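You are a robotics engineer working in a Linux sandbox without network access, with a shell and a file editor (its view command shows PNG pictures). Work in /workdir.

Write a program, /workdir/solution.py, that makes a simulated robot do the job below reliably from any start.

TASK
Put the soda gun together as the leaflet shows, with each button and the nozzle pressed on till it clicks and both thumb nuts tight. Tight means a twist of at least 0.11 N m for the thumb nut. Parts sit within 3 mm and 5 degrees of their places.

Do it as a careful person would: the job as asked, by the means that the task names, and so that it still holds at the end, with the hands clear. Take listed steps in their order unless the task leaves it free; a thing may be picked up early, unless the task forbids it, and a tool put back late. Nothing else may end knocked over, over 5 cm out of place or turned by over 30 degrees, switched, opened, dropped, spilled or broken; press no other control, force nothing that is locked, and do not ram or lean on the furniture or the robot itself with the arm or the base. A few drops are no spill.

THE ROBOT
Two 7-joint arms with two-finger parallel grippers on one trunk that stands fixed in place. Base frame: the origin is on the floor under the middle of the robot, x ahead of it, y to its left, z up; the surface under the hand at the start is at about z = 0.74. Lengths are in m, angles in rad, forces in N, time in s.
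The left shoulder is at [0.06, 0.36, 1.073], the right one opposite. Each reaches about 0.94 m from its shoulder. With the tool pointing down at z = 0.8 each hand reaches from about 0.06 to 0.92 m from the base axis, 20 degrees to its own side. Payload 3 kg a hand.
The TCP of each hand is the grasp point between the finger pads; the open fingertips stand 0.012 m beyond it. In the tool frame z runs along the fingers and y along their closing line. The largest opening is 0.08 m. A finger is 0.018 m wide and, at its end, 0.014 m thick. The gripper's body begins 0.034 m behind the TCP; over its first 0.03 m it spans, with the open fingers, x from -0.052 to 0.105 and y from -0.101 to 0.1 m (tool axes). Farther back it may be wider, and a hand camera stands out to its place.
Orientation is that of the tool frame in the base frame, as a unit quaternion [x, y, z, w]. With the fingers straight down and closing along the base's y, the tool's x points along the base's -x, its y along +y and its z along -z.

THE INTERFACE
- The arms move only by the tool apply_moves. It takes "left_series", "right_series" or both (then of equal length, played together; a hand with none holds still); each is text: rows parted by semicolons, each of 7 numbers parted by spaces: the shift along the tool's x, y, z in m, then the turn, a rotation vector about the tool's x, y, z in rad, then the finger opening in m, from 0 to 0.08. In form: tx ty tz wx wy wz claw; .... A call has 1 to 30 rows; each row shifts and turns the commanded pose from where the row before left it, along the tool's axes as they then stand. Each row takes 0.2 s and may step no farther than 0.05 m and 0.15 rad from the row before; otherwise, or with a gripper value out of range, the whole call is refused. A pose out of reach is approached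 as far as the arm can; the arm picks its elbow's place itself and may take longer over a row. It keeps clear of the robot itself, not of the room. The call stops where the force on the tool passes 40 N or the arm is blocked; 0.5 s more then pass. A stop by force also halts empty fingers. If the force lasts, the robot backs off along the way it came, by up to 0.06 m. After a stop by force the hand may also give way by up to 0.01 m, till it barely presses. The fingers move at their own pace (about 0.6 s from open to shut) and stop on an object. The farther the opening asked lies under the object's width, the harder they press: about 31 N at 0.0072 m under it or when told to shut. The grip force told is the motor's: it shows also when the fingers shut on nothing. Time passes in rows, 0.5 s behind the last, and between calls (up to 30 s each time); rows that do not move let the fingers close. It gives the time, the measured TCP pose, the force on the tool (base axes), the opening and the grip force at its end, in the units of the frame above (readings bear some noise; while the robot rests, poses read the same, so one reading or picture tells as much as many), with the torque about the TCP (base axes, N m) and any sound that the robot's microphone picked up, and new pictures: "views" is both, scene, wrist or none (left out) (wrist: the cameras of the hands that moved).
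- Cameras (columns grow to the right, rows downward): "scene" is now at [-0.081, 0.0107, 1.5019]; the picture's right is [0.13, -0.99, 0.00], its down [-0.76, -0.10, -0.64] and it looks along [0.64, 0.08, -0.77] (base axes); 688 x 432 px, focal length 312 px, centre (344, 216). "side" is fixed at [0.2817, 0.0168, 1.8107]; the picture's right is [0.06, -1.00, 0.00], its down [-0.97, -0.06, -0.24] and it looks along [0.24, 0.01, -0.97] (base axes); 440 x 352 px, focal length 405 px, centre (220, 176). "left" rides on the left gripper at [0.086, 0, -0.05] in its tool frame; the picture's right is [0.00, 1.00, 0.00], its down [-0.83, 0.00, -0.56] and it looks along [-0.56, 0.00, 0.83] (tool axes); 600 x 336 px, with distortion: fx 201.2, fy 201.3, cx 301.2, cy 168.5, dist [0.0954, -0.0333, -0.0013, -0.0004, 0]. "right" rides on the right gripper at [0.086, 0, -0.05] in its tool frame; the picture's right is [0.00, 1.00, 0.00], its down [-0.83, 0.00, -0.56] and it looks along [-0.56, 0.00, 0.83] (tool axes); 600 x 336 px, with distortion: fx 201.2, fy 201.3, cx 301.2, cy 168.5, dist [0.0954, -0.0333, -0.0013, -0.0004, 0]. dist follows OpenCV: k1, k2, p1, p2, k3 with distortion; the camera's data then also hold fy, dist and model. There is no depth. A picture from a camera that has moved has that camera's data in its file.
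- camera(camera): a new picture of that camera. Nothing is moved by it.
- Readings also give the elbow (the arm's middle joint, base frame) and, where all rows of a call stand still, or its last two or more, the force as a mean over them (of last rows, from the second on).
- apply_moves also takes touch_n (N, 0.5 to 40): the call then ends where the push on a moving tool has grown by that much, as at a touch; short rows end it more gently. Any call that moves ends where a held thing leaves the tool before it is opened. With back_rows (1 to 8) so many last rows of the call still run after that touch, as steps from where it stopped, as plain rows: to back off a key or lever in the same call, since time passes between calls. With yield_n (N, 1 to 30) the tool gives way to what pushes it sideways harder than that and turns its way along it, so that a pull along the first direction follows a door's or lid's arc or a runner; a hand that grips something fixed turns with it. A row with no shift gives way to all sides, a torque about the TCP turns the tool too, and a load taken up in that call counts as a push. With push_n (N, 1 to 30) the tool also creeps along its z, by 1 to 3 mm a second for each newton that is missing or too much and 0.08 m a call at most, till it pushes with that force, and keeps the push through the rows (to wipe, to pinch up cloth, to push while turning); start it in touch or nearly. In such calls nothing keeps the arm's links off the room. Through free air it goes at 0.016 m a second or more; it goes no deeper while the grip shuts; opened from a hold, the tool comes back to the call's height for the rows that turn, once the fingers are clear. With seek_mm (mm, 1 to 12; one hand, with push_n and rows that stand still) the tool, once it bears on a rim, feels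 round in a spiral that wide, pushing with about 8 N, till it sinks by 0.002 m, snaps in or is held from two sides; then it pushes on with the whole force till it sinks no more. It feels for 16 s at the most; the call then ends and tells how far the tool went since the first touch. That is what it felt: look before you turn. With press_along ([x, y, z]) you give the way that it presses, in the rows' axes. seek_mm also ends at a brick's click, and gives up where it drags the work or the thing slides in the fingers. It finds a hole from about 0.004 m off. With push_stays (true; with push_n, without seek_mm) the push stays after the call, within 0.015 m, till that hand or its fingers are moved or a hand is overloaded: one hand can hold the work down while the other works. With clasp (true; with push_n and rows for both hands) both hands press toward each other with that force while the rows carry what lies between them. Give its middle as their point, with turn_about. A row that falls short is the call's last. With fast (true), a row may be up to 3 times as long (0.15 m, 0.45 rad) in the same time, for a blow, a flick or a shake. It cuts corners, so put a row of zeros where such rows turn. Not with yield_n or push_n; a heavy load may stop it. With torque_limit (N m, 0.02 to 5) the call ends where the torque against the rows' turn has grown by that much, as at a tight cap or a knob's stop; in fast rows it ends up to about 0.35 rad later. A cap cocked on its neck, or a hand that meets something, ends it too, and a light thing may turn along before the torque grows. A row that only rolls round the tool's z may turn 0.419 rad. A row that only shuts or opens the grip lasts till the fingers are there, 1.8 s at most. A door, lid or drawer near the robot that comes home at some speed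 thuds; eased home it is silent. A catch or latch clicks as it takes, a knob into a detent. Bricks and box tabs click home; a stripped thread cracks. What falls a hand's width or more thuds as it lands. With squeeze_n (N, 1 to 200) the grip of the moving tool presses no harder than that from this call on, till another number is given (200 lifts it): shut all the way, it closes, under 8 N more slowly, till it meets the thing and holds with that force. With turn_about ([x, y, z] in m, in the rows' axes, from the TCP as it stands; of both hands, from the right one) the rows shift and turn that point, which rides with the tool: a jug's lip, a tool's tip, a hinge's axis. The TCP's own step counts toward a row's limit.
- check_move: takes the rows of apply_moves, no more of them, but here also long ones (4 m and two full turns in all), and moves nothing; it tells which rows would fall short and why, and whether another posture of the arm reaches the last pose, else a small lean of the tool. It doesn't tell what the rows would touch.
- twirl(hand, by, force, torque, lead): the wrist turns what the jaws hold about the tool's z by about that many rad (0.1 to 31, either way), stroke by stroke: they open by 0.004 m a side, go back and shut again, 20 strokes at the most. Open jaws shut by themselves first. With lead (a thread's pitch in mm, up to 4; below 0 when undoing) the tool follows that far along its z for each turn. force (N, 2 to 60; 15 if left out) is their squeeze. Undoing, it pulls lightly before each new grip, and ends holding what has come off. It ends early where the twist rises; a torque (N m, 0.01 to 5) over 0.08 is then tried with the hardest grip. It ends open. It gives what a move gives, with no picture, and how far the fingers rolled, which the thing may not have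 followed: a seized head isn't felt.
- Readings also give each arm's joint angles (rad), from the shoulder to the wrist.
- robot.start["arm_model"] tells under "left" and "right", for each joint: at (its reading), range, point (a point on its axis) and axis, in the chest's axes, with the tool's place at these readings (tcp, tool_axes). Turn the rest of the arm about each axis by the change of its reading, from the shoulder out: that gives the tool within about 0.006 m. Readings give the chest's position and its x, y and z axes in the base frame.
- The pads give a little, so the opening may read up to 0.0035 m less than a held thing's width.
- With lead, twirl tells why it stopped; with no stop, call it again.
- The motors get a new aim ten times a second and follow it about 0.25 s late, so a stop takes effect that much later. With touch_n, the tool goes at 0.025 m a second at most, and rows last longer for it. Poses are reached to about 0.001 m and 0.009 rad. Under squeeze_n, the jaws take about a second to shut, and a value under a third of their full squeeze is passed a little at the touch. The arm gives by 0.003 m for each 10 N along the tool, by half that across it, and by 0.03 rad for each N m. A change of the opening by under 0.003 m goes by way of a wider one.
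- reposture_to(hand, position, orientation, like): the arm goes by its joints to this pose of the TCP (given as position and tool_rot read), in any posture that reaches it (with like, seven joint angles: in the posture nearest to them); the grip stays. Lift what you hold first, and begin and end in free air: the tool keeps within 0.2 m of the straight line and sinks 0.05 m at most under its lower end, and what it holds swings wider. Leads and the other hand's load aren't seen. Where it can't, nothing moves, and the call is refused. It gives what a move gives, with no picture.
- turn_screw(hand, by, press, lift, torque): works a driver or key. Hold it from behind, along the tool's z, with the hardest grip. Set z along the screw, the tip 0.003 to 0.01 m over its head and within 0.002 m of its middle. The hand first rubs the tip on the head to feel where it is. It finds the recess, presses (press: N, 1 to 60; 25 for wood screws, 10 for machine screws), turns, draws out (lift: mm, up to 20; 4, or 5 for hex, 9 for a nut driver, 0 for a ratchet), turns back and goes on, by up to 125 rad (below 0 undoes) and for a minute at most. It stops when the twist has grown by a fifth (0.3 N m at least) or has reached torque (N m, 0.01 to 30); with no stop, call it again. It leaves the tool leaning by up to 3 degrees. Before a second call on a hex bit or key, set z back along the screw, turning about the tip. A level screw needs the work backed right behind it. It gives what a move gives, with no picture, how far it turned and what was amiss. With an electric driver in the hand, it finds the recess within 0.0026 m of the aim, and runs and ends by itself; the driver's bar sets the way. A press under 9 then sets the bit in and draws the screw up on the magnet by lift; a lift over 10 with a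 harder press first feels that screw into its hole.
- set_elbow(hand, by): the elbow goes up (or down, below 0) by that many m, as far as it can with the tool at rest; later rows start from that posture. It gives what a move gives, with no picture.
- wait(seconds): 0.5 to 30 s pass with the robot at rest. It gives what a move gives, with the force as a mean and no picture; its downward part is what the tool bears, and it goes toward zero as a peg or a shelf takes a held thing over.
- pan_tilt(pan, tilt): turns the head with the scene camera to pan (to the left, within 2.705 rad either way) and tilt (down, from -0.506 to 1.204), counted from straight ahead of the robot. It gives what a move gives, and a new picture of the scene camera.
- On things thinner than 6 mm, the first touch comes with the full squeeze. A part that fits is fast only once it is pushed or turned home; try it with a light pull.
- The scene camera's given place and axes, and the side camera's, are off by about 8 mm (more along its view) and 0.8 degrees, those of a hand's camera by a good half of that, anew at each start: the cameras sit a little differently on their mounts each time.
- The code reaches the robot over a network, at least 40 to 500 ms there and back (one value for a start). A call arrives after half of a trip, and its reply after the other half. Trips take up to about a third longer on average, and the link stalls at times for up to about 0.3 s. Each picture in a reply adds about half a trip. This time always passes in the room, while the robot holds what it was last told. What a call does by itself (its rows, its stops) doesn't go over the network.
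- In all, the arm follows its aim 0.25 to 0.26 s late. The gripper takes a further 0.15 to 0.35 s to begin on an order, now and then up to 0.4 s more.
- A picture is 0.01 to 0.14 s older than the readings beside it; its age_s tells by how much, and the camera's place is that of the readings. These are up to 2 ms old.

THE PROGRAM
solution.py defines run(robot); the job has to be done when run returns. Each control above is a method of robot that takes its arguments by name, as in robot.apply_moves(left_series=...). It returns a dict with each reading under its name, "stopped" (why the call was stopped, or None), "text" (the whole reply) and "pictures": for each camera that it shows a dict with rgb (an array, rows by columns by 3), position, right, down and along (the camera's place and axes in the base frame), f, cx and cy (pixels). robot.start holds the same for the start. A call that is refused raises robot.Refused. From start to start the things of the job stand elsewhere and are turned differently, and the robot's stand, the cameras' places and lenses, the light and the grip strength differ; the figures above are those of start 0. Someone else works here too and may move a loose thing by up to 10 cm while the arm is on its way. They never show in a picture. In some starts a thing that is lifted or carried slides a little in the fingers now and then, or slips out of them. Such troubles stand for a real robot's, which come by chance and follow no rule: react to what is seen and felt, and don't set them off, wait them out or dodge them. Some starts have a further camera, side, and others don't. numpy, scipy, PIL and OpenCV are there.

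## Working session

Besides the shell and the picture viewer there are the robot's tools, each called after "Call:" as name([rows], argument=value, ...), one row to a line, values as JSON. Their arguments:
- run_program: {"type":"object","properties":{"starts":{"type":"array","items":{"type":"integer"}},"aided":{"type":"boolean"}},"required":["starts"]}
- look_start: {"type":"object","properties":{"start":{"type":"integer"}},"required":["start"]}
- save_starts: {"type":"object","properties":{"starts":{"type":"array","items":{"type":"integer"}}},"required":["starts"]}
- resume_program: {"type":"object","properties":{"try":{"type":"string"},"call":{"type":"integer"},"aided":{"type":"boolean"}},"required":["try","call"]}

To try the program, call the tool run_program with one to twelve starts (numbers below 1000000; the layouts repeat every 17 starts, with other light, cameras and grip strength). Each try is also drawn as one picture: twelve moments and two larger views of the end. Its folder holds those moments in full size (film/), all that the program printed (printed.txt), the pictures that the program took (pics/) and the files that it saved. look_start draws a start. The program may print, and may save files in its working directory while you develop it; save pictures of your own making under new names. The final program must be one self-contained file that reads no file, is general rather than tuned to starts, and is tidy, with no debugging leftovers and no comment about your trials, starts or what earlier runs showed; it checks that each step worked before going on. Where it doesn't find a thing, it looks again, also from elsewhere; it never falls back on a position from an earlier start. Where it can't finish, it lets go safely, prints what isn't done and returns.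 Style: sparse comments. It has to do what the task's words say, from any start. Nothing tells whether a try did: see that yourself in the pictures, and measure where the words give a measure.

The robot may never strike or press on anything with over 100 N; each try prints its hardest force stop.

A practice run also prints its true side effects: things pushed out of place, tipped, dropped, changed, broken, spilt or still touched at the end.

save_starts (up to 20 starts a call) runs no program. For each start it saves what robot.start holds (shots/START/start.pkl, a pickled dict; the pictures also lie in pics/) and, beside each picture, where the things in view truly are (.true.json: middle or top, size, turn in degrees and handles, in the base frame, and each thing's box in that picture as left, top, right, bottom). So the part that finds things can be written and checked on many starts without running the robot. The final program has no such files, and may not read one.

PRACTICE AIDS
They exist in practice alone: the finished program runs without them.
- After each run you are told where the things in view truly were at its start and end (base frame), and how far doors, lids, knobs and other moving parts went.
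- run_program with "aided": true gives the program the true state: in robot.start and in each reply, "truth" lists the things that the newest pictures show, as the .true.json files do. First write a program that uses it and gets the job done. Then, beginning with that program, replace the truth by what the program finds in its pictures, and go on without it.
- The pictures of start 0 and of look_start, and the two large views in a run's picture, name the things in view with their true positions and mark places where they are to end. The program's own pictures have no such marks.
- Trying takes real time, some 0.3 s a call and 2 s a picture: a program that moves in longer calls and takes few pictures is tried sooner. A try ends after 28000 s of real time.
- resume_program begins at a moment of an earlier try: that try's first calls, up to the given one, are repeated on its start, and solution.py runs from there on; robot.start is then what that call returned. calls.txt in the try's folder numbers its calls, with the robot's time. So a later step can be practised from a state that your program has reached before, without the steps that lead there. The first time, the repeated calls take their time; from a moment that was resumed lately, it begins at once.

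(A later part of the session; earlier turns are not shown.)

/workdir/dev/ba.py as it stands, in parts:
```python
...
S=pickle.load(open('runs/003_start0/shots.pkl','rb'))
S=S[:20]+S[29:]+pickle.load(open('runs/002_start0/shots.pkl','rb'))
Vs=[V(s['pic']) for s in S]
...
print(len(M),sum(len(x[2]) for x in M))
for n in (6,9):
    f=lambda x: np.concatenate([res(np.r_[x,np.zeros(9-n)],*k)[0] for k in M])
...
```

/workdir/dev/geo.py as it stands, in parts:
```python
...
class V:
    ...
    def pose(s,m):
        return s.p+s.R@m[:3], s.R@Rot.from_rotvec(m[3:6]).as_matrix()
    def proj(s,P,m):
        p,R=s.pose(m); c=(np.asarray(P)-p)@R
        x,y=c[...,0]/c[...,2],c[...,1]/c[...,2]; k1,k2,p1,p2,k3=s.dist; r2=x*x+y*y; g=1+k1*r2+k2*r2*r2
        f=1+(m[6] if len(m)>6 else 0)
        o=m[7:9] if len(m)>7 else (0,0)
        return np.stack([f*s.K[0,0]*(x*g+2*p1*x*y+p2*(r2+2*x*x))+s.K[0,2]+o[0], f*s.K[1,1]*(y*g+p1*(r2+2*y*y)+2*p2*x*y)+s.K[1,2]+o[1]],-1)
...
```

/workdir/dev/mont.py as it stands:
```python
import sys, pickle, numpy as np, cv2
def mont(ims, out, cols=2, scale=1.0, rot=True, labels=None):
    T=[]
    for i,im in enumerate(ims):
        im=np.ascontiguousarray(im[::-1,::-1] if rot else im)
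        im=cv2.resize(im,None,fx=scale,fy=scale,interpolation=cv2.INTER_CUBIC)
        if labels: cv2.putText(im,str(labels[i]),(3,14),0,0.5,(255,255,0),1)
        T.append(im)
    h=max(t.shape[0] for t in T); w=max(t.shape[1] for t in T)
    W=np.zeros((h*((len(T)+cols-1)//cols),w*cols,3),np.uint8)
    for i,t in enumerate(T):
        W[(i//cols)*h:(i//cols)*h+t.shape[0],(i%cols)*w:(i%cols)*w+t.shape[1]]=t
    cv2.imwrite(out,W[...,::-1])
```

```bash
cd /workdir; python3 -c "
import sys; sys.path.insert(0,'dev')
from geo import *
np.set_printoptions(suppress=True,linewidth=200)
S=pickle.load(open('runs/003_start0/shots.pkl','rb'))
Rm=np.array([[0,-0.8272,-0.5619],[1,0,0],[0,-0.5619,0.8272]])
for s in S[::2]:
    v=V(s['pic']); p,R=s['pose']; Rt=v.R@Rm.T; pc=v.p-Rt@[0.086,0,-0.05]
    print(np.round(p,3),np.round(R[:,0],1),np.round((p-pc)*1e3,1),np.round(Rot.from_matrix(R@Rt.T).as_rotvec()*1e3,1))
"
sed -e "s/^Vs=.*/Vs=[V(s['pic']) for s in S]\nRm=np.array([[0,-0.8272,-0.5619],[1,0,0],[0,-0.5619,0.8272]])\nfor v,s in zip(Vs,S): p,R=s['pose']; v.p=p+R@[0.086,0,-0.05]; v.R=R@Rm/" -e "s/np.save.*/pass/" -e 's/for n in (6,9)/for n in (6,)/' dev/ba.py > /tmp/ba2.py; python3 /tmp/ba2.py | head -3
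```

```text
[ 0.804 -0.171  0.859] [-0.8  0.  -0.6] [-0.   0.6 -0.7] [-0.8 -1.5  0.1]
[0.685 0.028 0.87 ] [-0.9  0.   0.4] [ 0.2  0.5 -1.1] [0.4 0.6 0.5]
[0.685 0.03  0.87 ] [-0.7 -0.7 -0. ] [-0.1  1.1 -1.5] [-2.2  0.2  1.4]
[0.686 0.078 0.871] [-0. -1. -0.] [ 0.   0.8 -2.1] [-1.2 -2.9 -1.5]
[0.684 0.03  0.892] [ 0.6 -0.8  0. ] [-0.   0.5 -1.2] [-1.1 -2.   0.8]
[0.684 0.03  0.871] [-0.7  0.7 -0. ] [-0.1  0.7 -0.5] [-1.9 -0.3 -1.1]
[0.685 0.077 0.859] [ 0.  1. -0.] [-0.3 -0.4 -0.7] [-1.1  0.8 -1.4]
[0.684 0.029 0.886] [0.5 0.9 0.1] [-0.   0.8 -0.8] [-0.1 -1.  -2.5]
[0.686 0.029 0.834] [-1.  -0.1 -0. ] [-0.1  0.9 -1.3] [-3.   0.4 -0. ]
[ 0.484 -0.153  0.837] [-1.  -0.1 -0. ] [ 0.4  0.4 -1.4] [-0.1 -0.7 -1.1]
[ 0.49  -0.152  0.762] [-0.6 -0.7 -0.4] [ 0.1  0.8 -1. ] [-1.6 -2.7  2.1]
[ 0.489 -0.153  0.777] [-1.  -0.1 -0. ] [-0.3  0.8 -0.6] [-1.6  0.4 -2.7]
[ 0.49  -0.15   0.765] [-0.7  0.6 -0.3] [-0.1  0.4 -0.2] [-4.9  1.3  0.4]
[0.503 0.136 0.762] [-0.9  0.  -0.4] [ 0.1  0.7 -0.8] [ 0.3 -0.3 -0.7]
[0.399 0.192 0.764] [-1.  0. -0.] [-0.4  1.  -1.1] [-0.9  0.2 -0.4]
[ 0.5   -0.001  0.902] [-1.  0. -0.] [ 0.1  0.5 -0.7] [-1.  -0.5 -1.2]
219 4589
[ 7.00e-05 -1.31e-03  9.40e-04  4.91e-03  5.23e-03  4.70e-03] 0.23240376555942743 [0.0001  0.00017 0.00012 0.00039 0.00041 0.00024]
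table z 0.7406500625896246 380
```

```bash
cd /workdir; python3 -c "
import sys; sys.path.insert(0,'dev')
from geo import *
from mont import mont
S=pickle.load(open('runs/003_start0/shots.pkl','rb'))
def crop(i,x,y,w=110,h=80,g=0.6):
    im=S[i]['pic']['rgb'][::-1,::-1]
    x=int(x/0.9); y=int(y/0.9); x0=max(0,x-w//2); y0=max(0,y-h//2)
    c=im[y0:y0+h,x0:x0+w].astype(np.float32)/255
    return cv2.resize((c**g*255).astype(np.uint8),(495,360),interpolation=cv2.INTER_CUBIC)
mont([crop(0,390,130,132,96,1),crop(26,262,80),crop(27,265,90),crop(16,210,100),crop(16,370,100),crop(11,272,230),crop(17,440,205,176,128),crop(29,270,55),crop(26,175,58,g=0.45),crop(24,80,200),crop(3,20,215,132,96),crop(1,55,175,150,109)],'v/a.png',3,1,False)
"
```

```text
(no output)
```

View /workdir/v/a.png

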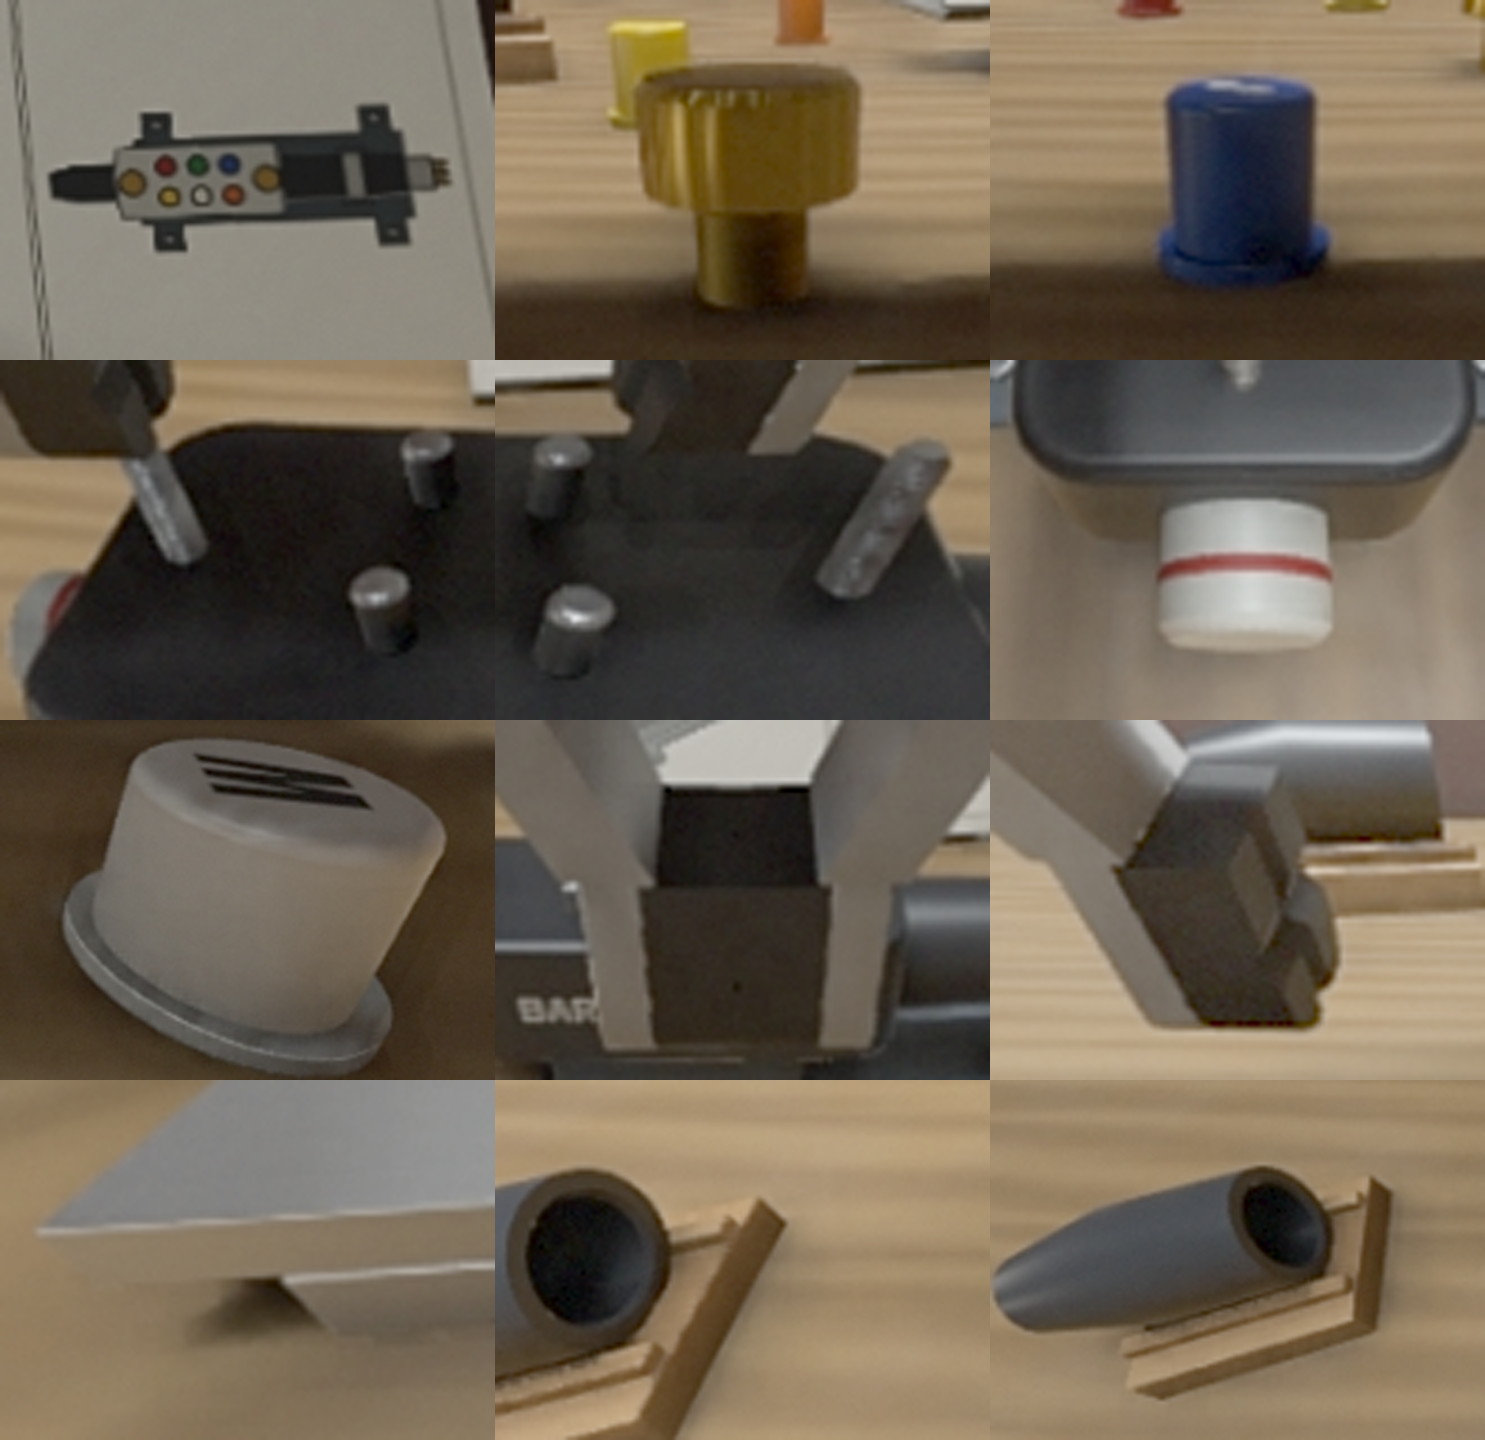

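```bash
cd /workdir; cat > dev/meas.py <<'EOF'
import sys; sys.path.insert(0,'dev')
from geo import *
from mont import mont
np.set_printoptions(suppress=True,linewidth=200)
m=np.load('dev/m0_6.npy')
Rm=np.array([[0,-0.8272,-0.5619],[1,0,0],[0,-0.5619,0.8272]])
def ring(r,z,n=48,c=(0,0)):
    a=np.arange(n)*2*np.pi/n
    return np.c_[c[0]+r*np.cos(a),c[1]+r*np.sin(a),np.full(n,z)]
def lathe(prof,c=(0,0)): return np.vstack([ring(r,z,48,c) for r,z in prof])
def rrect(a,b,r,z):
    t=np.linspace(0,np.pi/2,9); q=np.c_[a-r+r*np.cos(t),b-r+r*np.sin(t)]
    q=np.vstack([q*[1,1],(q*[-1,1])[::-1],q*[-1,-1],(q*[1,-1])[::-1]]); return np.c_[q,np.full(len(q),z)]
def place(P,x,y,yaw): return P@Rot.from_euler('z',yaw).as_matrix().T+[x,y,0.74]
def norm(v,P):
    p,R=v.pose(m); c=(P-p)@R; return c[:,:2]/np.maximum(c[:,2:],1e-3)
def samples(v,solids,use,step=2.5):
    H=[]; out=[]
    for P in solids:
        q=norm(v,P); i=cv2.convexHull(q.astype(np.float32),returnPoints=False)[:,0]; H.append((i,q[i]))
    for k in use:
        i,q=H[k]; e=np.roll(q,-1,0)-q; L=np.linalg.norm(e,axis=1); c=np.r_[0,np.cumsum(L)]
        s=np.arange(0,c[-1],step/200); j=np.searchsorted(c,s,'right')-1; t=(s-c[j])/L[j]
        pt=q[j]+e[j]*t[:,None]; ok=(abs(pt)<[1.33,0.78]).all(1)&~((pt[:,1]>0.36)&(abs(pt[:,0])>0.25))
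        for l,(i2,q2) in enumerate(H):
            if l in use[k]:
                e2=np.roll(q2,-1,0)-q2; n2=np.c_[e2[:,1],-e2[:,0]]/np.linalg.norm(e2,axis=1)[:,None]
                ok&=((pt@n2.T-(q2*n2).sum(1)).max(1)>1.5/200)
        a,b=i[j],np.roll(i,-1)[j]
        p,R=v.pose(m); za=(solids[k][a]-p)@R[:,2]; zb=(solids[k][b]-p)@R[:,2]; t=t*za/(t*za+(1-t)*zb)
        out.append((k,a[ok],b[ok],t[ok]))
    return out
def pts(solids,sm): return np.vstack([solids[k][a]*(1-t[:,None])+solids[k][b]*t[:,None] for k,a,b,t in sm])
def edges(v,solids,sm,r):
    P=pts(solids,sm); D=np.vstack([solids[k][b]-solids[k][a] for k,a,b,t in sm]); D/=np.linalg.norm(D,axis=1)[:,None]
    uv=v.proj(P,m); t=v.proj(P+D*1e-5,m)-uv; t/=np.linalg.norm(t,axis=1)[:,None]; n=np.c_[t[:,1],-t[:,0]]
    o=np.arange(-r-1,r+1.01,0.25); g=0
    im=v.rgb.astype(np.float32)
    for w in (-1,0,1):
        Q=(uv[:,None]+n[:,None]*o[None,:,None]+t[:,None]*w).astype(np.float32); g=g+cv2.remap(im,Q[...,0],Q[...,1],cv2.INTER_CUBIC)/3
    G=np.linalg.norm(g[:,6:]-g[:,:-6],axis=2); o=o[3:-3]
    j=np.argmax(G[:,1:-1]*np.exp(-0.5*(o[1:-1]/r)**2),1)+1; I=np.arange(len(j))
    for _ in range(3): j=np.clip(j+(G[I,j+1]>G[I,j])*1-(G[I,j-1]>G[I,j])*1,1,len(o)-2)
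    a,b,c=G[I,j-1],G[I,j],G[I,j+1]; d=o[j]+0.25*np.clip(0.5*(a-c)/np.minimum(a-2*b+c,-1e-6),-1,1)
    return uv+n*d[:,None],n,np.clip(b/30,0,1)*(b>8)
def fit(Vs,model,par,free,use,rs=(5,4,3,2,2,1.5,1.5),show=None,ids=None,scale=3,cols=4):
    par=dict(par)
    for r in rs:
        so=model(par); D=[]
        for v in Vs:
            sm=samples(v,so,use)
            if sum(len(s[1]) for s in sm)>5: D.append((v,sm,*edges(v,so,sm,r)))
        def f(x):
            so=model({**par,**dict(zip(free,x))})
            return np.concatenate([((v.proj(pts(so,sm),m)-q)*n).sum(1)*w for v,sm,q,n,w in D])
        o=least_squares(f,[par[k] for k in free],loss='cauchy',f_scale=max(0.3,r/6),x_scale=1e-3,diff_step=None)
        par.update(zip(free,o.x))
    sd=np.sqrt(np.diag(np.linalg.pinv(o.jac.T@o.jac)))*0.5
    print(' '.join(f'{k}={par[k]*1e3:.2f}({s*1e3:.2f})' for k,s in zip(free,sd)),'med',np.median(abs(o.fun)).round(3),len(o.fun))
    if show:
        so=model(par); ims=[]
        for v,sm,q,n,w in [D[i] for i in ids or range(len(D))]:
            uv=v.proj(pts(so,sm),m); lo=np.maximum(uv.min(0)-8,0).astype(int); hi=(uv.max(0)+8).astype(int)
            c=((v.rgb[lo[1]:hi[1],lo[0]:hi[0]]/255)**0.7*255).astype(np.uint8); k=scale/max(c.shape[:2])
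            c=cv2.resize(c,None,fx=k,fy=k,interpolation=cv2.INTER_CUBIC)
            for p in (uv-lo+0.5)*k-0.5: cv2.circle(c,(int(p[0]*16),int(p[1]*16)),10,(0,255,0),-1,cv2.LINE_AA,4)
            ims.append(c)
        mont(ims,show,cols,1)
    return par
S=pickle.load(open('runs/003_start0/shots.pkl','rb')); S2=pickle.load(open('runs/002_start0/shots.pkl','rb'))
A=[V(s['pic']) for s in S]; B=[V(s['pic']) for s in S2]
def gun(p):
    head=np.vstack([rrect(p['a']-d,p['b']-d,p['r']-d,z) for d,z in [(p['e'],p['top']),(.3*p['e'],p['top']-.3*p['e']),(0,p['top']-p['e']),(0,p['bot']+p['e']),(.3*p['e'],p['bot']+.3*p['e']),(p['e'],p['bot'])]])
    sp=lathe([(p['sr'],p['a']),(p['sr'],p['su']-.001),(p['sr']-.001,p['su'])])[:,[2,0,1]]+[0,0,p['sz']]
    han=lathe([(p['hr'],-p['a']),(p['hr'],-0.135)])[:,[2,0,1]]+[0,0,p['sz']]
    so=[head,sp,han]
    for s in (1,-1): so.append(lathe([(p['tr'],p['top']),(p['tr'],p['tz']-.0005),(p['tr']-.0005,p['tz'])],(s*p['tu']+p['tc'],0)))
    for i in (1,0,-1):
        for j in (1,-1): so.append(lathe([(p['mr'],p['top']+.003),(p['mr'],p['mz']-.0007),(p['mr']-.0007,p['mz'])],(i*p['mu']+p['mc'],j*p['mv'])))
    so.append(ring(p['sr']+.0002,p['ou'])[:,[2,0,1]]+[0,0,p['sz']])
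    return [place(s,p['x'],p['y'],p['yaw']) for s in so]
if __name__=='__main__':
    par=dict(x=.6835,y=.0185,yaw=np.pi/2,a=.066,b=.029,r=.012,e=.002,top=.066,bot=.024,sr=.0095,su=.080,sz=.045,hr=.018,tr=.0025,tz=.086,tu=.054,tc=0,mr=.003,mz=.0745,mu=.026,mv=.013,mc=0,ou=.073)
    Vs=A[1:17]+B[5:9]
    par=fit(Vs,gun,par,['x','y','yaw','a','b','top','bot','r'],{0:[1,2,3,4]})
    par=fit(Vs,gun,par,['sr','su','sz'],{1:[0]},rs=(8,8,6,4,3,2,2))
    par=fit(Vs,gun,par,['hr'],{2:[0]})
    par=fit(Vs,gun,par,['tr','tz','tu','tc'],{3:[],4:[]},rs=(4,3,2,2))
    par=fit(Vs,gun,par,['mr','mz','mu','mv','mc'],{k:[] for k in range(5,11)},rs=(2,2,1.5,1.5))
    use={0:[1,2,3,4],1:[0],3:[],4:[],**{k:[] for k in range(5,11)}}
    par=fit(Vs,gun,par,['x','y','yaw','a','b','top','bot','r','e','sr','su','sz','tr','tz','tu','tc','mr','mz','mu','mv','mc'],use,rs=(1.5,1.5,1.5),show='v/a.png',ids=[0,1,2,9,10,11],scale=520,cols=3)
    pickle.dump(par,open('dev/gun0.pkl','wb'))
EOF
python3 dev/meas.py
```

```text
x=683.04(0.02) y=19.87(0.03) yaw=1570.94(0.34) a=67.73(0.05) b=29.70(0.02) top=65.98(0.04) bot=29.00(0.12) r=11.74(0.11) med 0.171 3362
sr=11.31(0.09) su=79.00(0.08) sz=41.75(0.17) med 0.534 237
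hr=20.53(0.04) med 0.401 1076
tr=2.41(0.02) tz=82.02(0.08) tu=54.98(0.03) tc=0.06(0.03) med 0.392 820
mr=2.30(0.03) mz=75.17(0.07) mu=25.97(0.04) mv=12.88(0.04) mc=0.50(0.04) med 0.555 1526
x=683.05(0.01) y=19.91(0.03) yaw=1571.01(0.29) a=67.98(0.05) b=29.94(0.03) top=67.01(0.06) bot=27.59(0.13) r=12.42(0.12) e=4.04(0.13) sr=11.27(0.10) su=78.97(0.09) sz=41.77(0.17) tr=2.44(0.02) tz=82.01(0.07) tu=54.97(0.03) tc=0.01(0.04) mr=1.60(0.03) mz=75.88(0.08) mu=26.02(0.05) mv=12.83(0.04) mc=-0.01(0.05) med 0.23 5594
```

View /workdir/v/a.png

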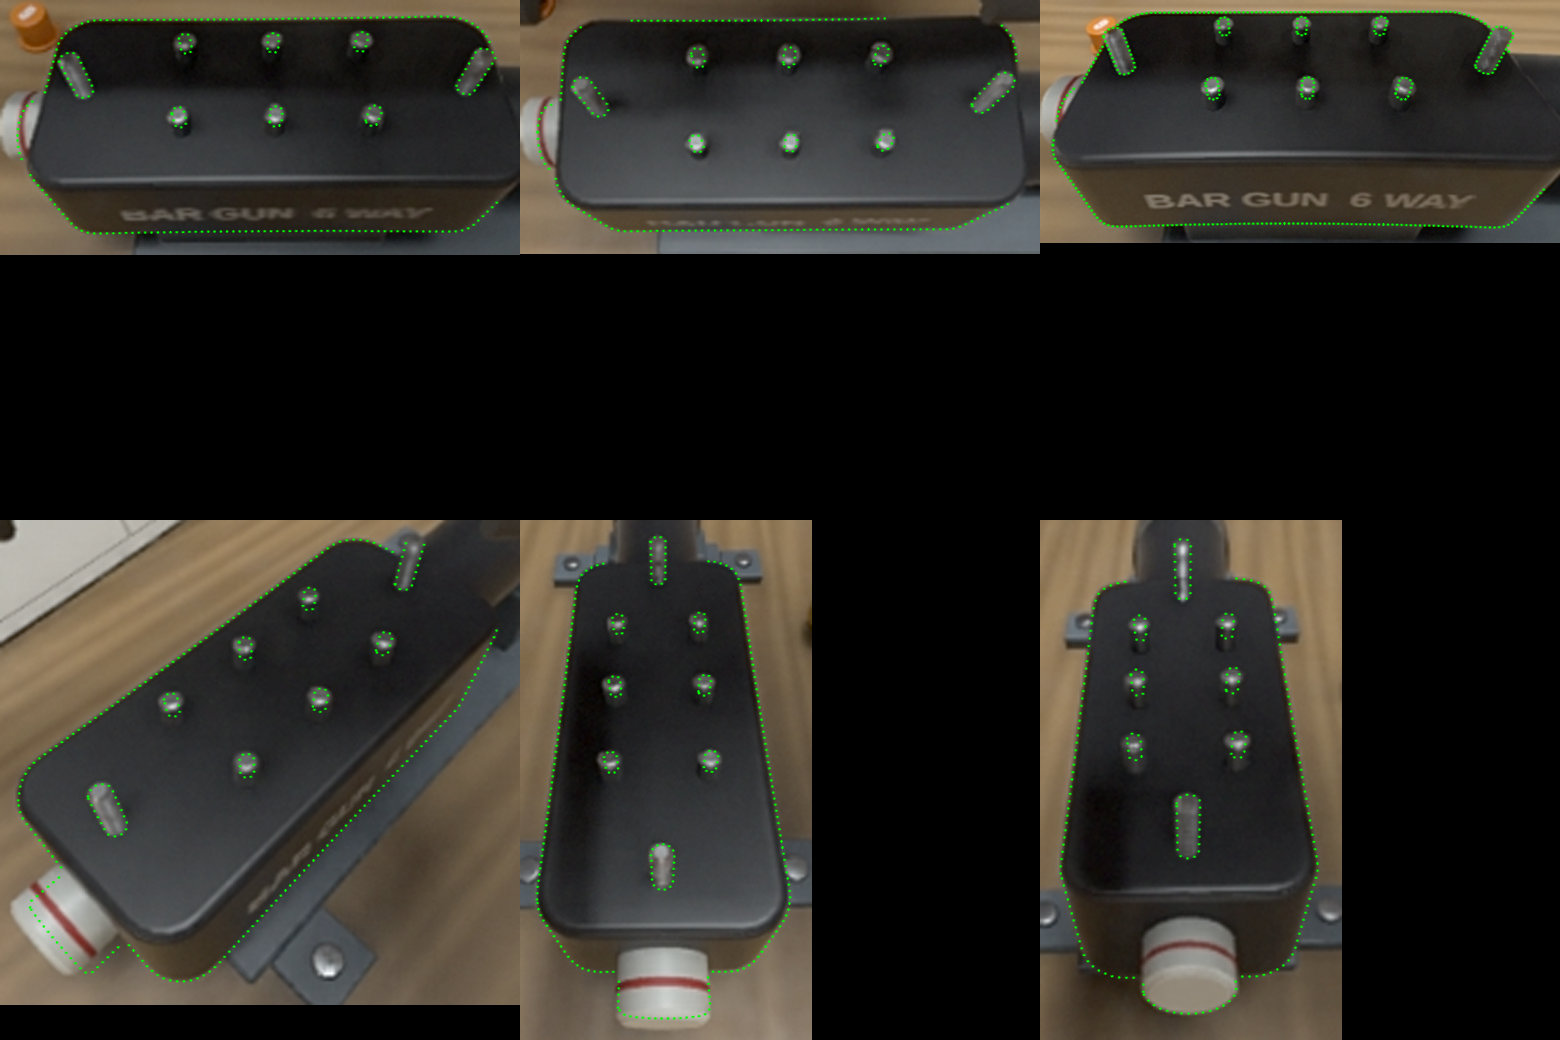

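```bash
cd /workdir; cat > dev/meas2.py <<'EOF'
import sys; sys.path.insert(0,'dev')
from meas import *
par=pickle.load(open('dev/gun0.pkl','rb')); par.update(su=.085,sz=.047,sr=.011)
Vs=A[1:17]+B[5:9]
par=fit(Vs,gun,par,['sr','su','sz'],{1:[0]},rs=(3,3,2,2,1.5),show='v/1.png',ids=[0,1,-8,-7,-5,-1],scale=230,cols=6)
par=fit(Vs,gun,par,['e','a','b','top','bot','r','x','y'],{0:[1,2,3,4]},rs=(1.5,1.5,1.5))
pickle.dump(par,open('dev/gun0b.pkl','wb'))
def btn(p): return [place(lathe([(p['r'],.001),(p['r'],p['h']-.001),(p['r']-.001,p['h'])]),p['x'],p['y'],0),place(lathe([(p['fr'],0),(p['fr'],p['fh'])]),p['x'],p['y'],0)]
for x,y,Vs,o in [(.568,-.019,[A[i] for i in (2,5,7,10,11,17,21)],2),(.61,.161,[A[i] for i in (1,2,12,14,16)]+B[5:10],0),(.399,.192,[A[i] for i in (5,6,7,27,28)],3)]:
    fit(Vs,btn,dict(x=x,y=y,r=.0077,h=.017,fr=.0095,fh=.0015),['x','y','r','h','fr'],{0:[1],1:[0]},rs=(3,2,2,1.5),show=f'v/{o}.png',scale=230,cols=6,ids=range(-5,0))
def nut(p): return [place(lathe([(p['r']-.0007,p['b']),(p['r'],p['b']+.0007),(p['r'],p['h']-.0007),(p['r']-.0007,p['h'])]),p['x'],p['y'],0),place(lathe([(p['fr'],0),(p['fr'],p['b'])]),p['x'],p['y'],0)]
fit([A[i] for i in (5,6,7,21,26,27)]+[B[10]],nut,dict(x=.504,y=.139,r=.011,h=.02,fr=.0055,b=.009),['x','y','r','h','fr','b'],{0:[1],1:[0]},rs=(3,2,2,1.5),show='v/4.png',scale=230,cols=6,ids=range(-6,0))
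def noz(p): return [place(lathe([(p['r'],-.027),(p['r2'],p['u']),(p['r3'],p['l'])])[:,[2,0,1]]+[0,0,p['z']],p['x'],p['y'],p['yaw'])]
fit([A[i] for i in (1,2,5,6,7,9,15,16,29,30)]+B[5:9],noz,dict(x=.682,y=.234,yaw=np.radians(103),r=.0155,r2=.0155,r3=.010,u=.005,l=.027,z=.025),['x','y','yaw','r','r2','r3','u','l','z'],{0:[]},rs=(4,3,2,2,1.5),show='v/5.png',scale=230,cols=6,ids=range(-6,0))
def plate(p):
    so=[np.vstack([rrect(p['a'],p['b'],.0002,z) for z in (p['t'],p['t']-p['d'])])]
    so+=[ring(p['hr'],p['t'],48,(i*p['hu']+p['hc'],j*p['hv'])) for i in (1,0,-1) for j in (1,-1)]+[ring(p['sr'],p['t'],48,(i*p['su']+p['sc'],0)) for i in (1,-1)]
    return [place(s,p['x'],p['y'],p['yaw']) for s in so]
p=dict(x=.462,y=-.129,yaw=np.radians(44),a=.066,b=.029,t=.009,d=.002,hr=.0085,hu=.026,hv=.013,hc=0,sr=.003,su=.055,sc=0)
fit([A[18],A[19],B[11]],plate,p,[k for k in p if k not in 'd'],{k:[] for k in range(9)},rs=(3,2,2,1.5),show='v/6.png',scale=460,cols=3)
ims=[cv2.imread(f'v/{i}.png') for i in (1,2,4,5,6)]
cv2.imwrite('v/a.png',np.vstack([cv2.copyMakeBorder(i,0,0,0,1400-i.shape[1],0) for i in ims]))
EOF
python3 dev/meas2.py
```

```text
sr=10.89(0.06) su=81.95(0.05) sz=47.64(0.09) med 0.213 348
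e=3.10(0.24) a=67.87(0.06) b=29.84(0.04) top=66.51(0.12) bot=28.32(0.19) r=12.08(0.14) x=683.03(0.02) y=19.86(0.03) med 0.167 3265
x=567.71(0.07) y=-19.25(0.06) r=7.77(0.02) h=17.74(0.05) fr=8.69(0.09) med 0.263 281
x=610.07(0.04) y=160.93(0.06) r=7.53(0.06) h=18.31(0.13) fr=9.21(0.06) med 0.305 395
x=399.50(0.26) y=191.60(0.05) r=7.71(0.05) h=17.33(0.14) fr=9.40(0.15) med 0.133 138Traceback (most recent call last):
  File "/workdir/dev/meas2.py", line 10, in <module>
    fit(Vs,btn,dict(x=x,y=y,r=.0077,h=.017,fr=.0095,fh=.0015),['x','y','r','h','fr'],{0:[1],1:[0]},rs=(3,2,2,1.5),show=f'v/{o}.png',scale=230,cols=6,ids=range(-5,0))
    ~~~^^^^^^^^^^^^^^^^^^^^^^^^^^^^^^^^^^^^^^^^^^^^^^^^^^^^^^^^^^^^^^^^^^^^^^^^^^^^^^^^^^^^^^^^^^^^^^^^^^^^^^^^^^^^^^^^^^^^^^^^^^^^^^^^^^^^^^^^^^^^^^^^^^^^^^^^^^^^^^
  File "/workdir/dev/meas.py", line 62, in fit
    for v,sm,q,n,w in [D[i] for i in ids or range(len(D))]:
                       ~^^^
IndexError: list index out of range
```

View /workdir/v/a.png

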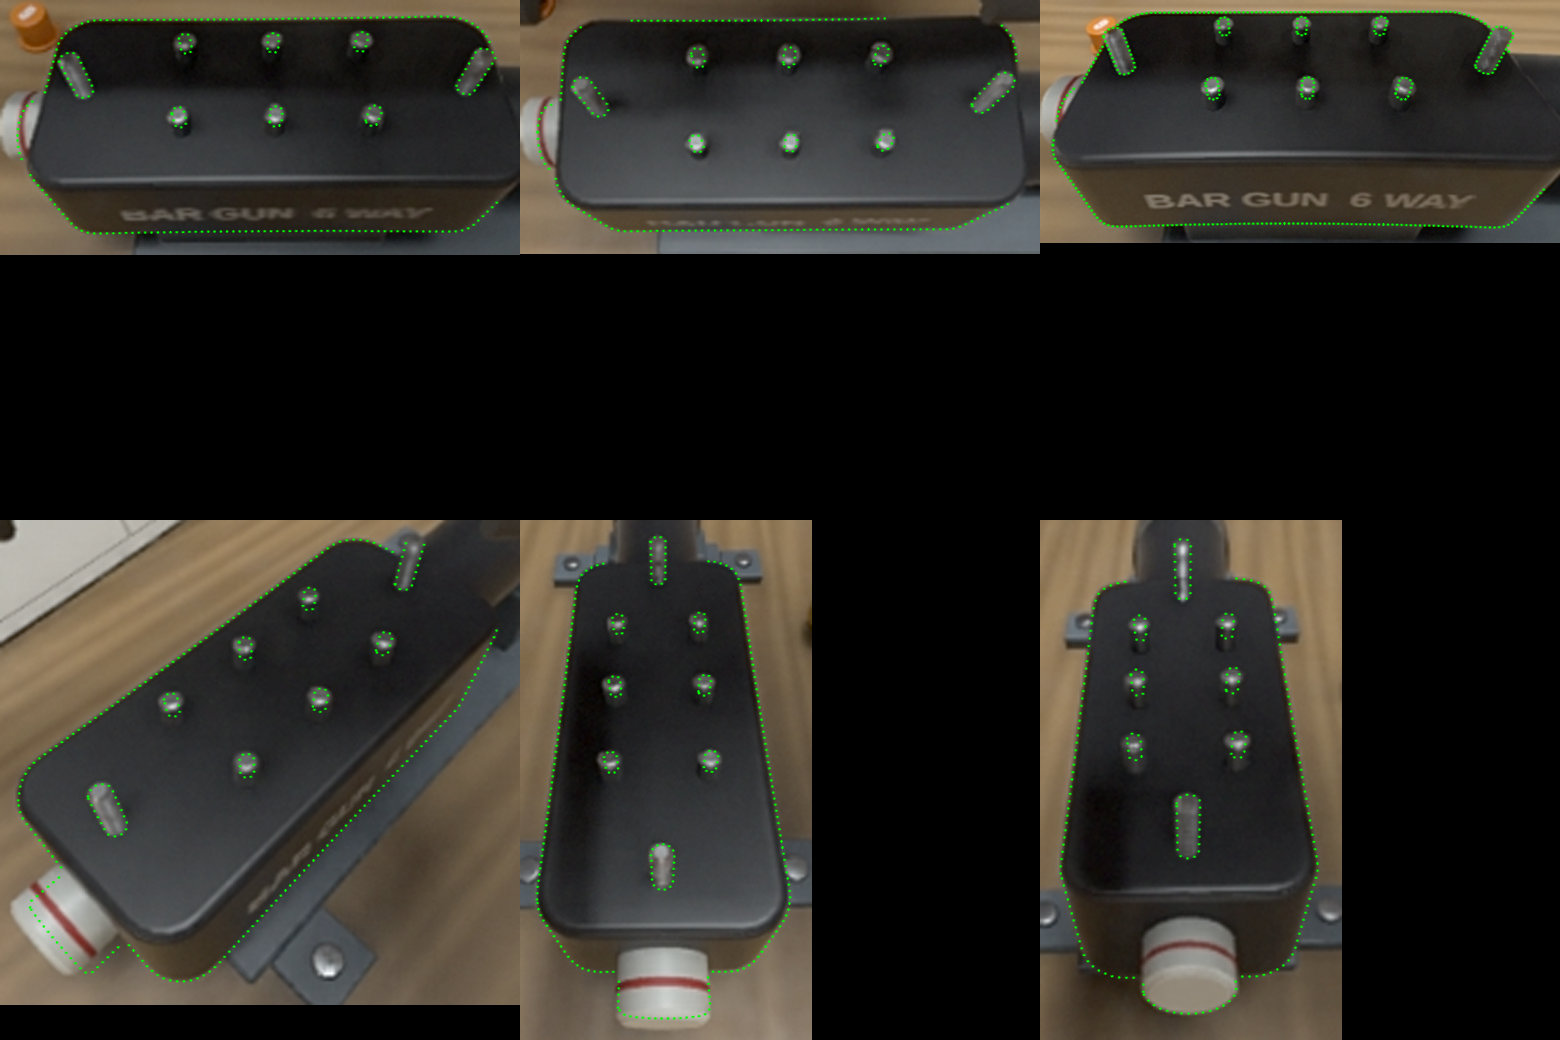

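```bash
cd /workdir; sed -i 's/\[D\[i\] for i in ids or range(len(D))\]/[D[i] for i in ids or range(len(D)) if -len(D)<=i<len(D)]/' dev/meas.py; python3 dev/meas2.py | tail -3
```

```text
x=503.70(0.12) y=138.63(0.05) r=10.90(0.06) h=21.03(0.06) fr=5.89(0.10) b=10.89(0.11) med 0.153 211
x=681.96(0.09) y=233.71(0.17) yaw=1906.51(2.61) r=16.44(0.07) r2=16.26(0.11) r3=10.36(0.11) u=3.48(0.58) l=26.59(0.17) z=26.30(0.14) med 0.253 810
x=462.08(0.05) y=-128.92(0.05) yaw=770.95(0.59) a=65.66(0.07) b=28.82(0.03) t=9.80(0.05) hr=8.32(0.02) hu=25.90(0.04) hv=12.78(0.03) hc=-0.21(0.07) sr=3.05(0.06) su=54.74(0.17) sc=-0.14(0.18) med 0.148 1183
```

View /workdir/v/a.png

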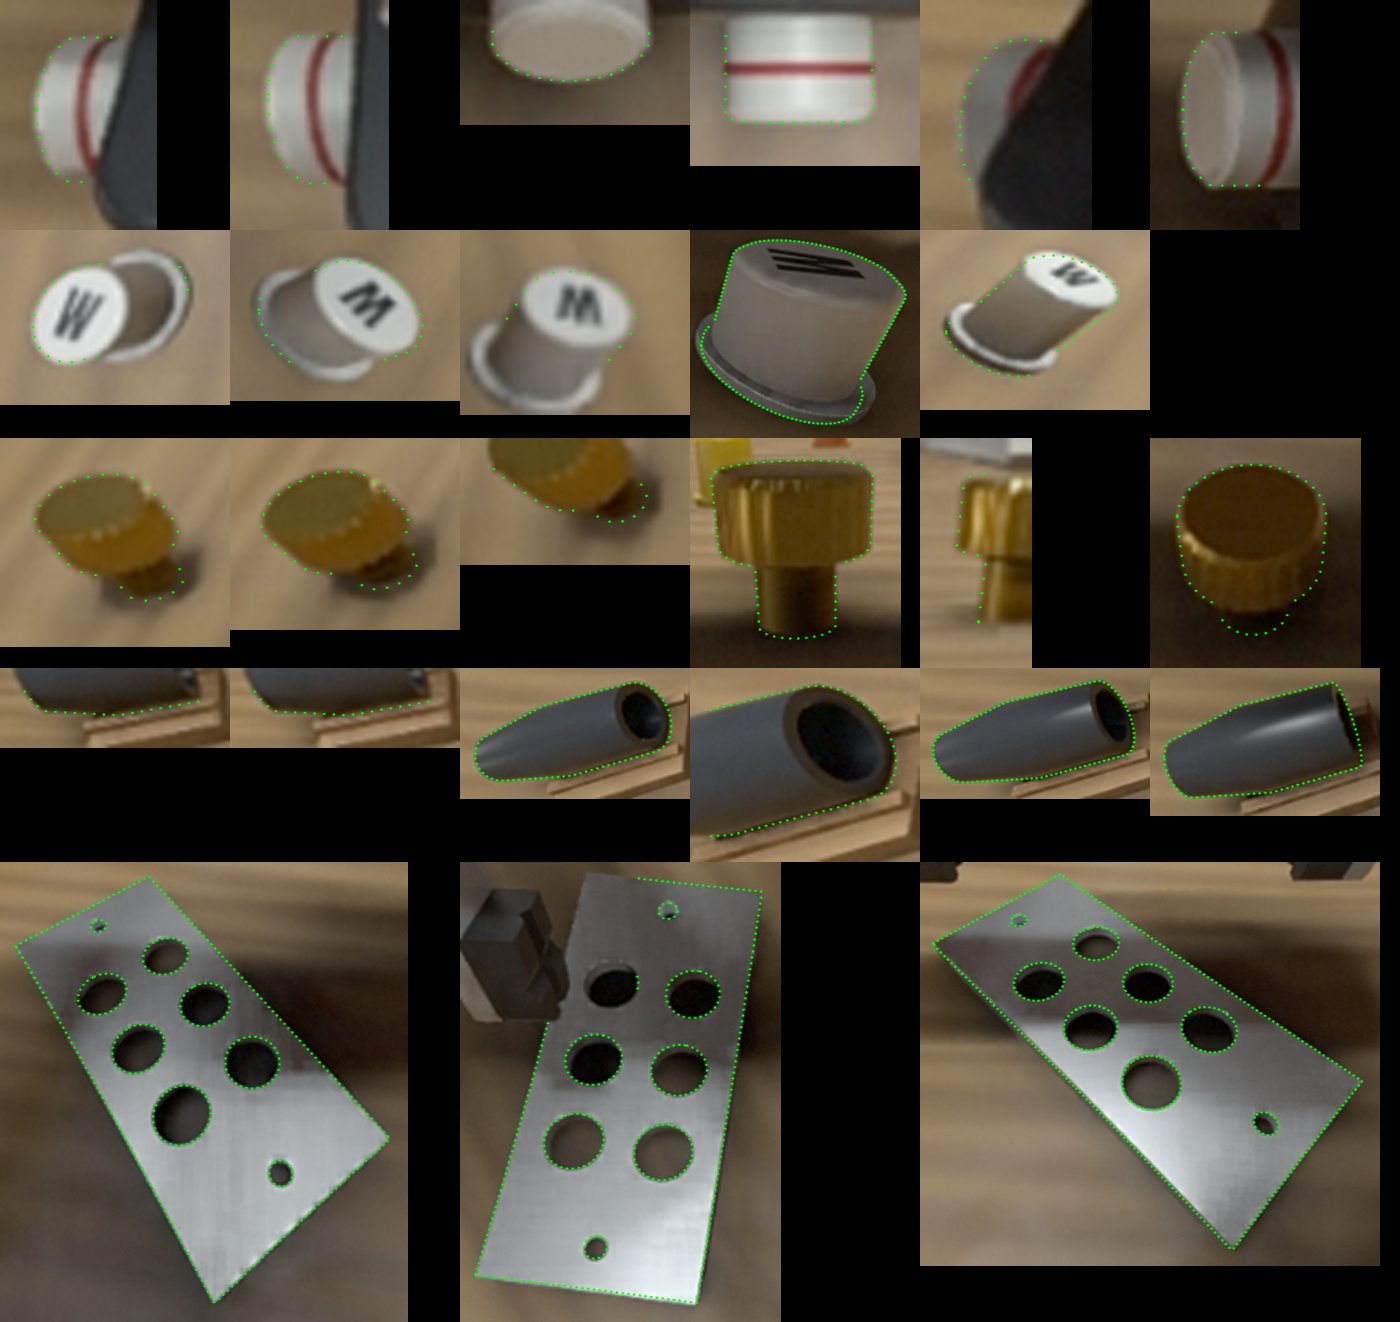

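```bash
cd /workdir; python3 -c "
import sys; sys.path.insert(0,'dev')
from geo import *
A=[]
for i in range(17):
    s=pickle.load(open(f'shots/{i}/start.pkl','rb'))
    for h in ('left','right'):
        v=V(s['pictures'][h]); R=Rot.from_quat(s[h+'_tool_rot']).as_matrix()
        A.append(np.r_[R.T@(v.p-s[h+'_position']),(R.T@v.R)[:,2],(R.T@v.R)[:,0]])
A=np.array(A); np.set_printoptions(suppress=True,linewidth=200); print(A[0::2].mean(0).round(5),A[1::2].mean(0).round(5),A.std(0).round(5),sep='\n')
"
cat > dev/base.py <<'EOF'
import pickle
import numpy as np
import cv2
from scipy.spatial.transform import Rotation as Rot
np.set_printoptions(suppress=True, linewidth=200)
CAM_P = np.array([0.086, 0, -0.05])
CAM_R = np.array([[0, -0.8271, -0.5621], [1, 0, 0], [0, -0.5621, 0.8271]])


def down(yaw, pitch=0.0):
    return Rot.from_euler('z', yaw).as_matrix() @ np.diag([-1., 1, -1]) @ Rot.from_euler('y', -pitch).as_matrix()


class Dev:
    def __init__(s, robot):
        s.r = robot
        s.last = robot.start
        s.claw = {h: (0.08 if robot.start[h + '_gripper_width'] > 0.079 else 0 if robot.start[h + '_gripper_force'] > 5 else robot.start[h + '_gripper_width']) for h in ('left', 'right')}
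        s.shots = []
        s.bias = {h: (np.zeros(3), np.eye(3)) for h in s.claw}

    def raw(s, h):
        return np.array(s.last[h + '_position']), Rot.from_quat(s.last[h + '_tool_rot']).as_matrix()

    def pose(s, h):
        p, R = s.raw(h)
        return p + s.bias[h][0], s.bias[h][1] @ R

    def tell(s, h, tag, p=None):
        q, Q = s.pose(h)
        extra = [l for l in s.last['text'].split('\n') if not l.startswith(('time', 'left_', 'right_', 'chest', 'head')) and 'joints allow' not in l]
        print(tag, h[0], 't%.1f' % s.last['time'], np.round(q * 1e3, 1), '' if p is None else np.round((q - p) * 1e3, 1), 'F', s.last[h + '_force'], 'M', s.last[h + '_moment'],
              'w', s.last[h + '_gripper_width'], s.last[h + '_gripper_force'], s.last['stopped'] or '', extra or '')

    def rows(s, h, rows, **kw):
        txt = '; '.join(' '.join('%.5f' % v for v in r) for r in rows)
        s.last = s.r.apply_moves(**{h + '_series': txt}, **kw)
        if h in s.last['pictures']:
            pic = s.last['pictures'][h]
            R = Rot.from_matrix(np.array([pic['right'], pic['down'], pic['along']]).T @ CAM_R.T).as_matrix()
            p0, R0 = s.raw(h)
            s.bias[h] = (pic['position'] - R @ CAM_P - p0, R @ R0.T)
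            s.shots.append(dict(hand=h, pic=pic, width=s.last[h + '_gripper_width'], time=s.last['time']))
        return s.last

    def go(s, h, p=None, R=None, claw=None, step=0.04, astep=0.14, rest=0, tag='go', **kw):
        p0, R0 = s.pose(h)
        p = p0 if p is None else np.array(p, float)
        R = R0 if R is None else R
        if claw is not None:
            s.claw[h] = claw
        w = Rot.from_matrix(R0.T @ R).as_rotvec()
        n = int(max(1, np.ceil(np.linalg.norm(p - p0) / step), np.ceil(np.linalg.norm(w) / astep)))
        rows = []
        Rc = R0
        for i in range(n):
            rows.append([*(Rc.T @ (p - p0) / n), *(w / n), s.claw[h]])
            Rc = Rc @ Rot.from_rotvec(w / n).as_matrix()
        rows += [[0] * 6 + [s.claw[h]]] * rest
        while rows:
            s.rows(h, rows[:30], **kw)
            rows = rows[30:]
        if tag:
            s.tell(h, tag, p)
        return s.last

    def fine(s, h, p, R, tol=0.0005):
        s.go(h, p, R, rest=1, tag='')
        s.go(h, p, R, rest=2, views='wrist', tag='')
        for i in range(6):
            if np.linalg.norm((s.pose(h)[0] - p)[:2]) < tol:
                break
            s.go(h, p, R, rest=2, tag='')
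        s.tell(h, 'fine%d' % i, p)

    def snap(s, h):
        s.go(h, rest=1, views='wrist', tag='snap%d' % len(s.shots))

    def save(s):
        pickle.dump(s.shots, open('shots.pkl', 'wb'))


G = np.array([0.68305, 0.0199, 0.7405])


def gun(u, v, z):
    return G + [v, u, z]
EOF
cat > dev/e4.py <<'EOF'

def pick(d, h, x, y, yaw, z=0.7565, wide=0.03):
    d.go(h, [x, y, 0.88], down(yaw), claw=wide, tag='')
    d.fine(h, [x, y, 0.78], down(yaw))
    d.fine(h, [x, y, z], down(yaw))
    d.go(h, claw=0, rest=2, tag='shut')
    d.go(h, [x, y, 0.88], down(yaw), tag='')


def run(robot):
    d = Dev(robot)
    d.go('left', [0.40, 0.55, 1.05], down(0))
    h = 'right'
    # yellow: exact, stepwise
    pick(d, h, 0.6101, 0.1609, 0.8)
    R = down(0.785)
    d.go(h, gun(.026, -.013, .13), R)
    d.fine(h, gun(.026, -.013, .074 + .016 + .004), R)
    for i in range(14):
        d.rows(h, [[0, 0, .0015, 0, 0, 0, 0]] + [[0] * 7] * 2)
        d.tell(h, 'step')
        if d.last[h + '_force'][2] > 25:
            break
    d.snap(h)
    d.go(h, claw=0.022, rest=2)
    d.go(h, gun(.026, -.013, .13), R)
    d.snap(h)
    # white: 2 mm off, seek
    pick(d, h, 0.5677, -0.0192, 0.0)
    d.go(h, gun(0, -.013, .13), R)
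    d.fine(h, gun(0.002, -.013, .074 + .016 + .004), R)
    d.go(h, gun(0.002, -.013, .08), R, touch_n=3, step=0.002, tag='touch')
    d.rows(h, [[0] * 7] * 3, push_n=20, seek_mm=4)
    d.tell(h, 'seek')
    d.snap(h)
    d.go(h, claw=0.022, rest=2)
    d.go(h, gun(0, -.013, .13), R)
    d.snap(h)
    d.save()
EOF
cat dev/base.py dev/e4.py > solution.py
```

```text
[ 0.08619 -0.00007 -0.05017 -0.56234  0.00045  0.8269   0.00042  1.      -0.00026]
[ 0.08622 -0.00015 -0.05104 -0.56228  0.00041  0.82694  0.00031  1.      -0.00028]
[0.00058 0.00057 0.00046 0.00065 0.00096 0.00045 0.00072 0.      0.00096]
```

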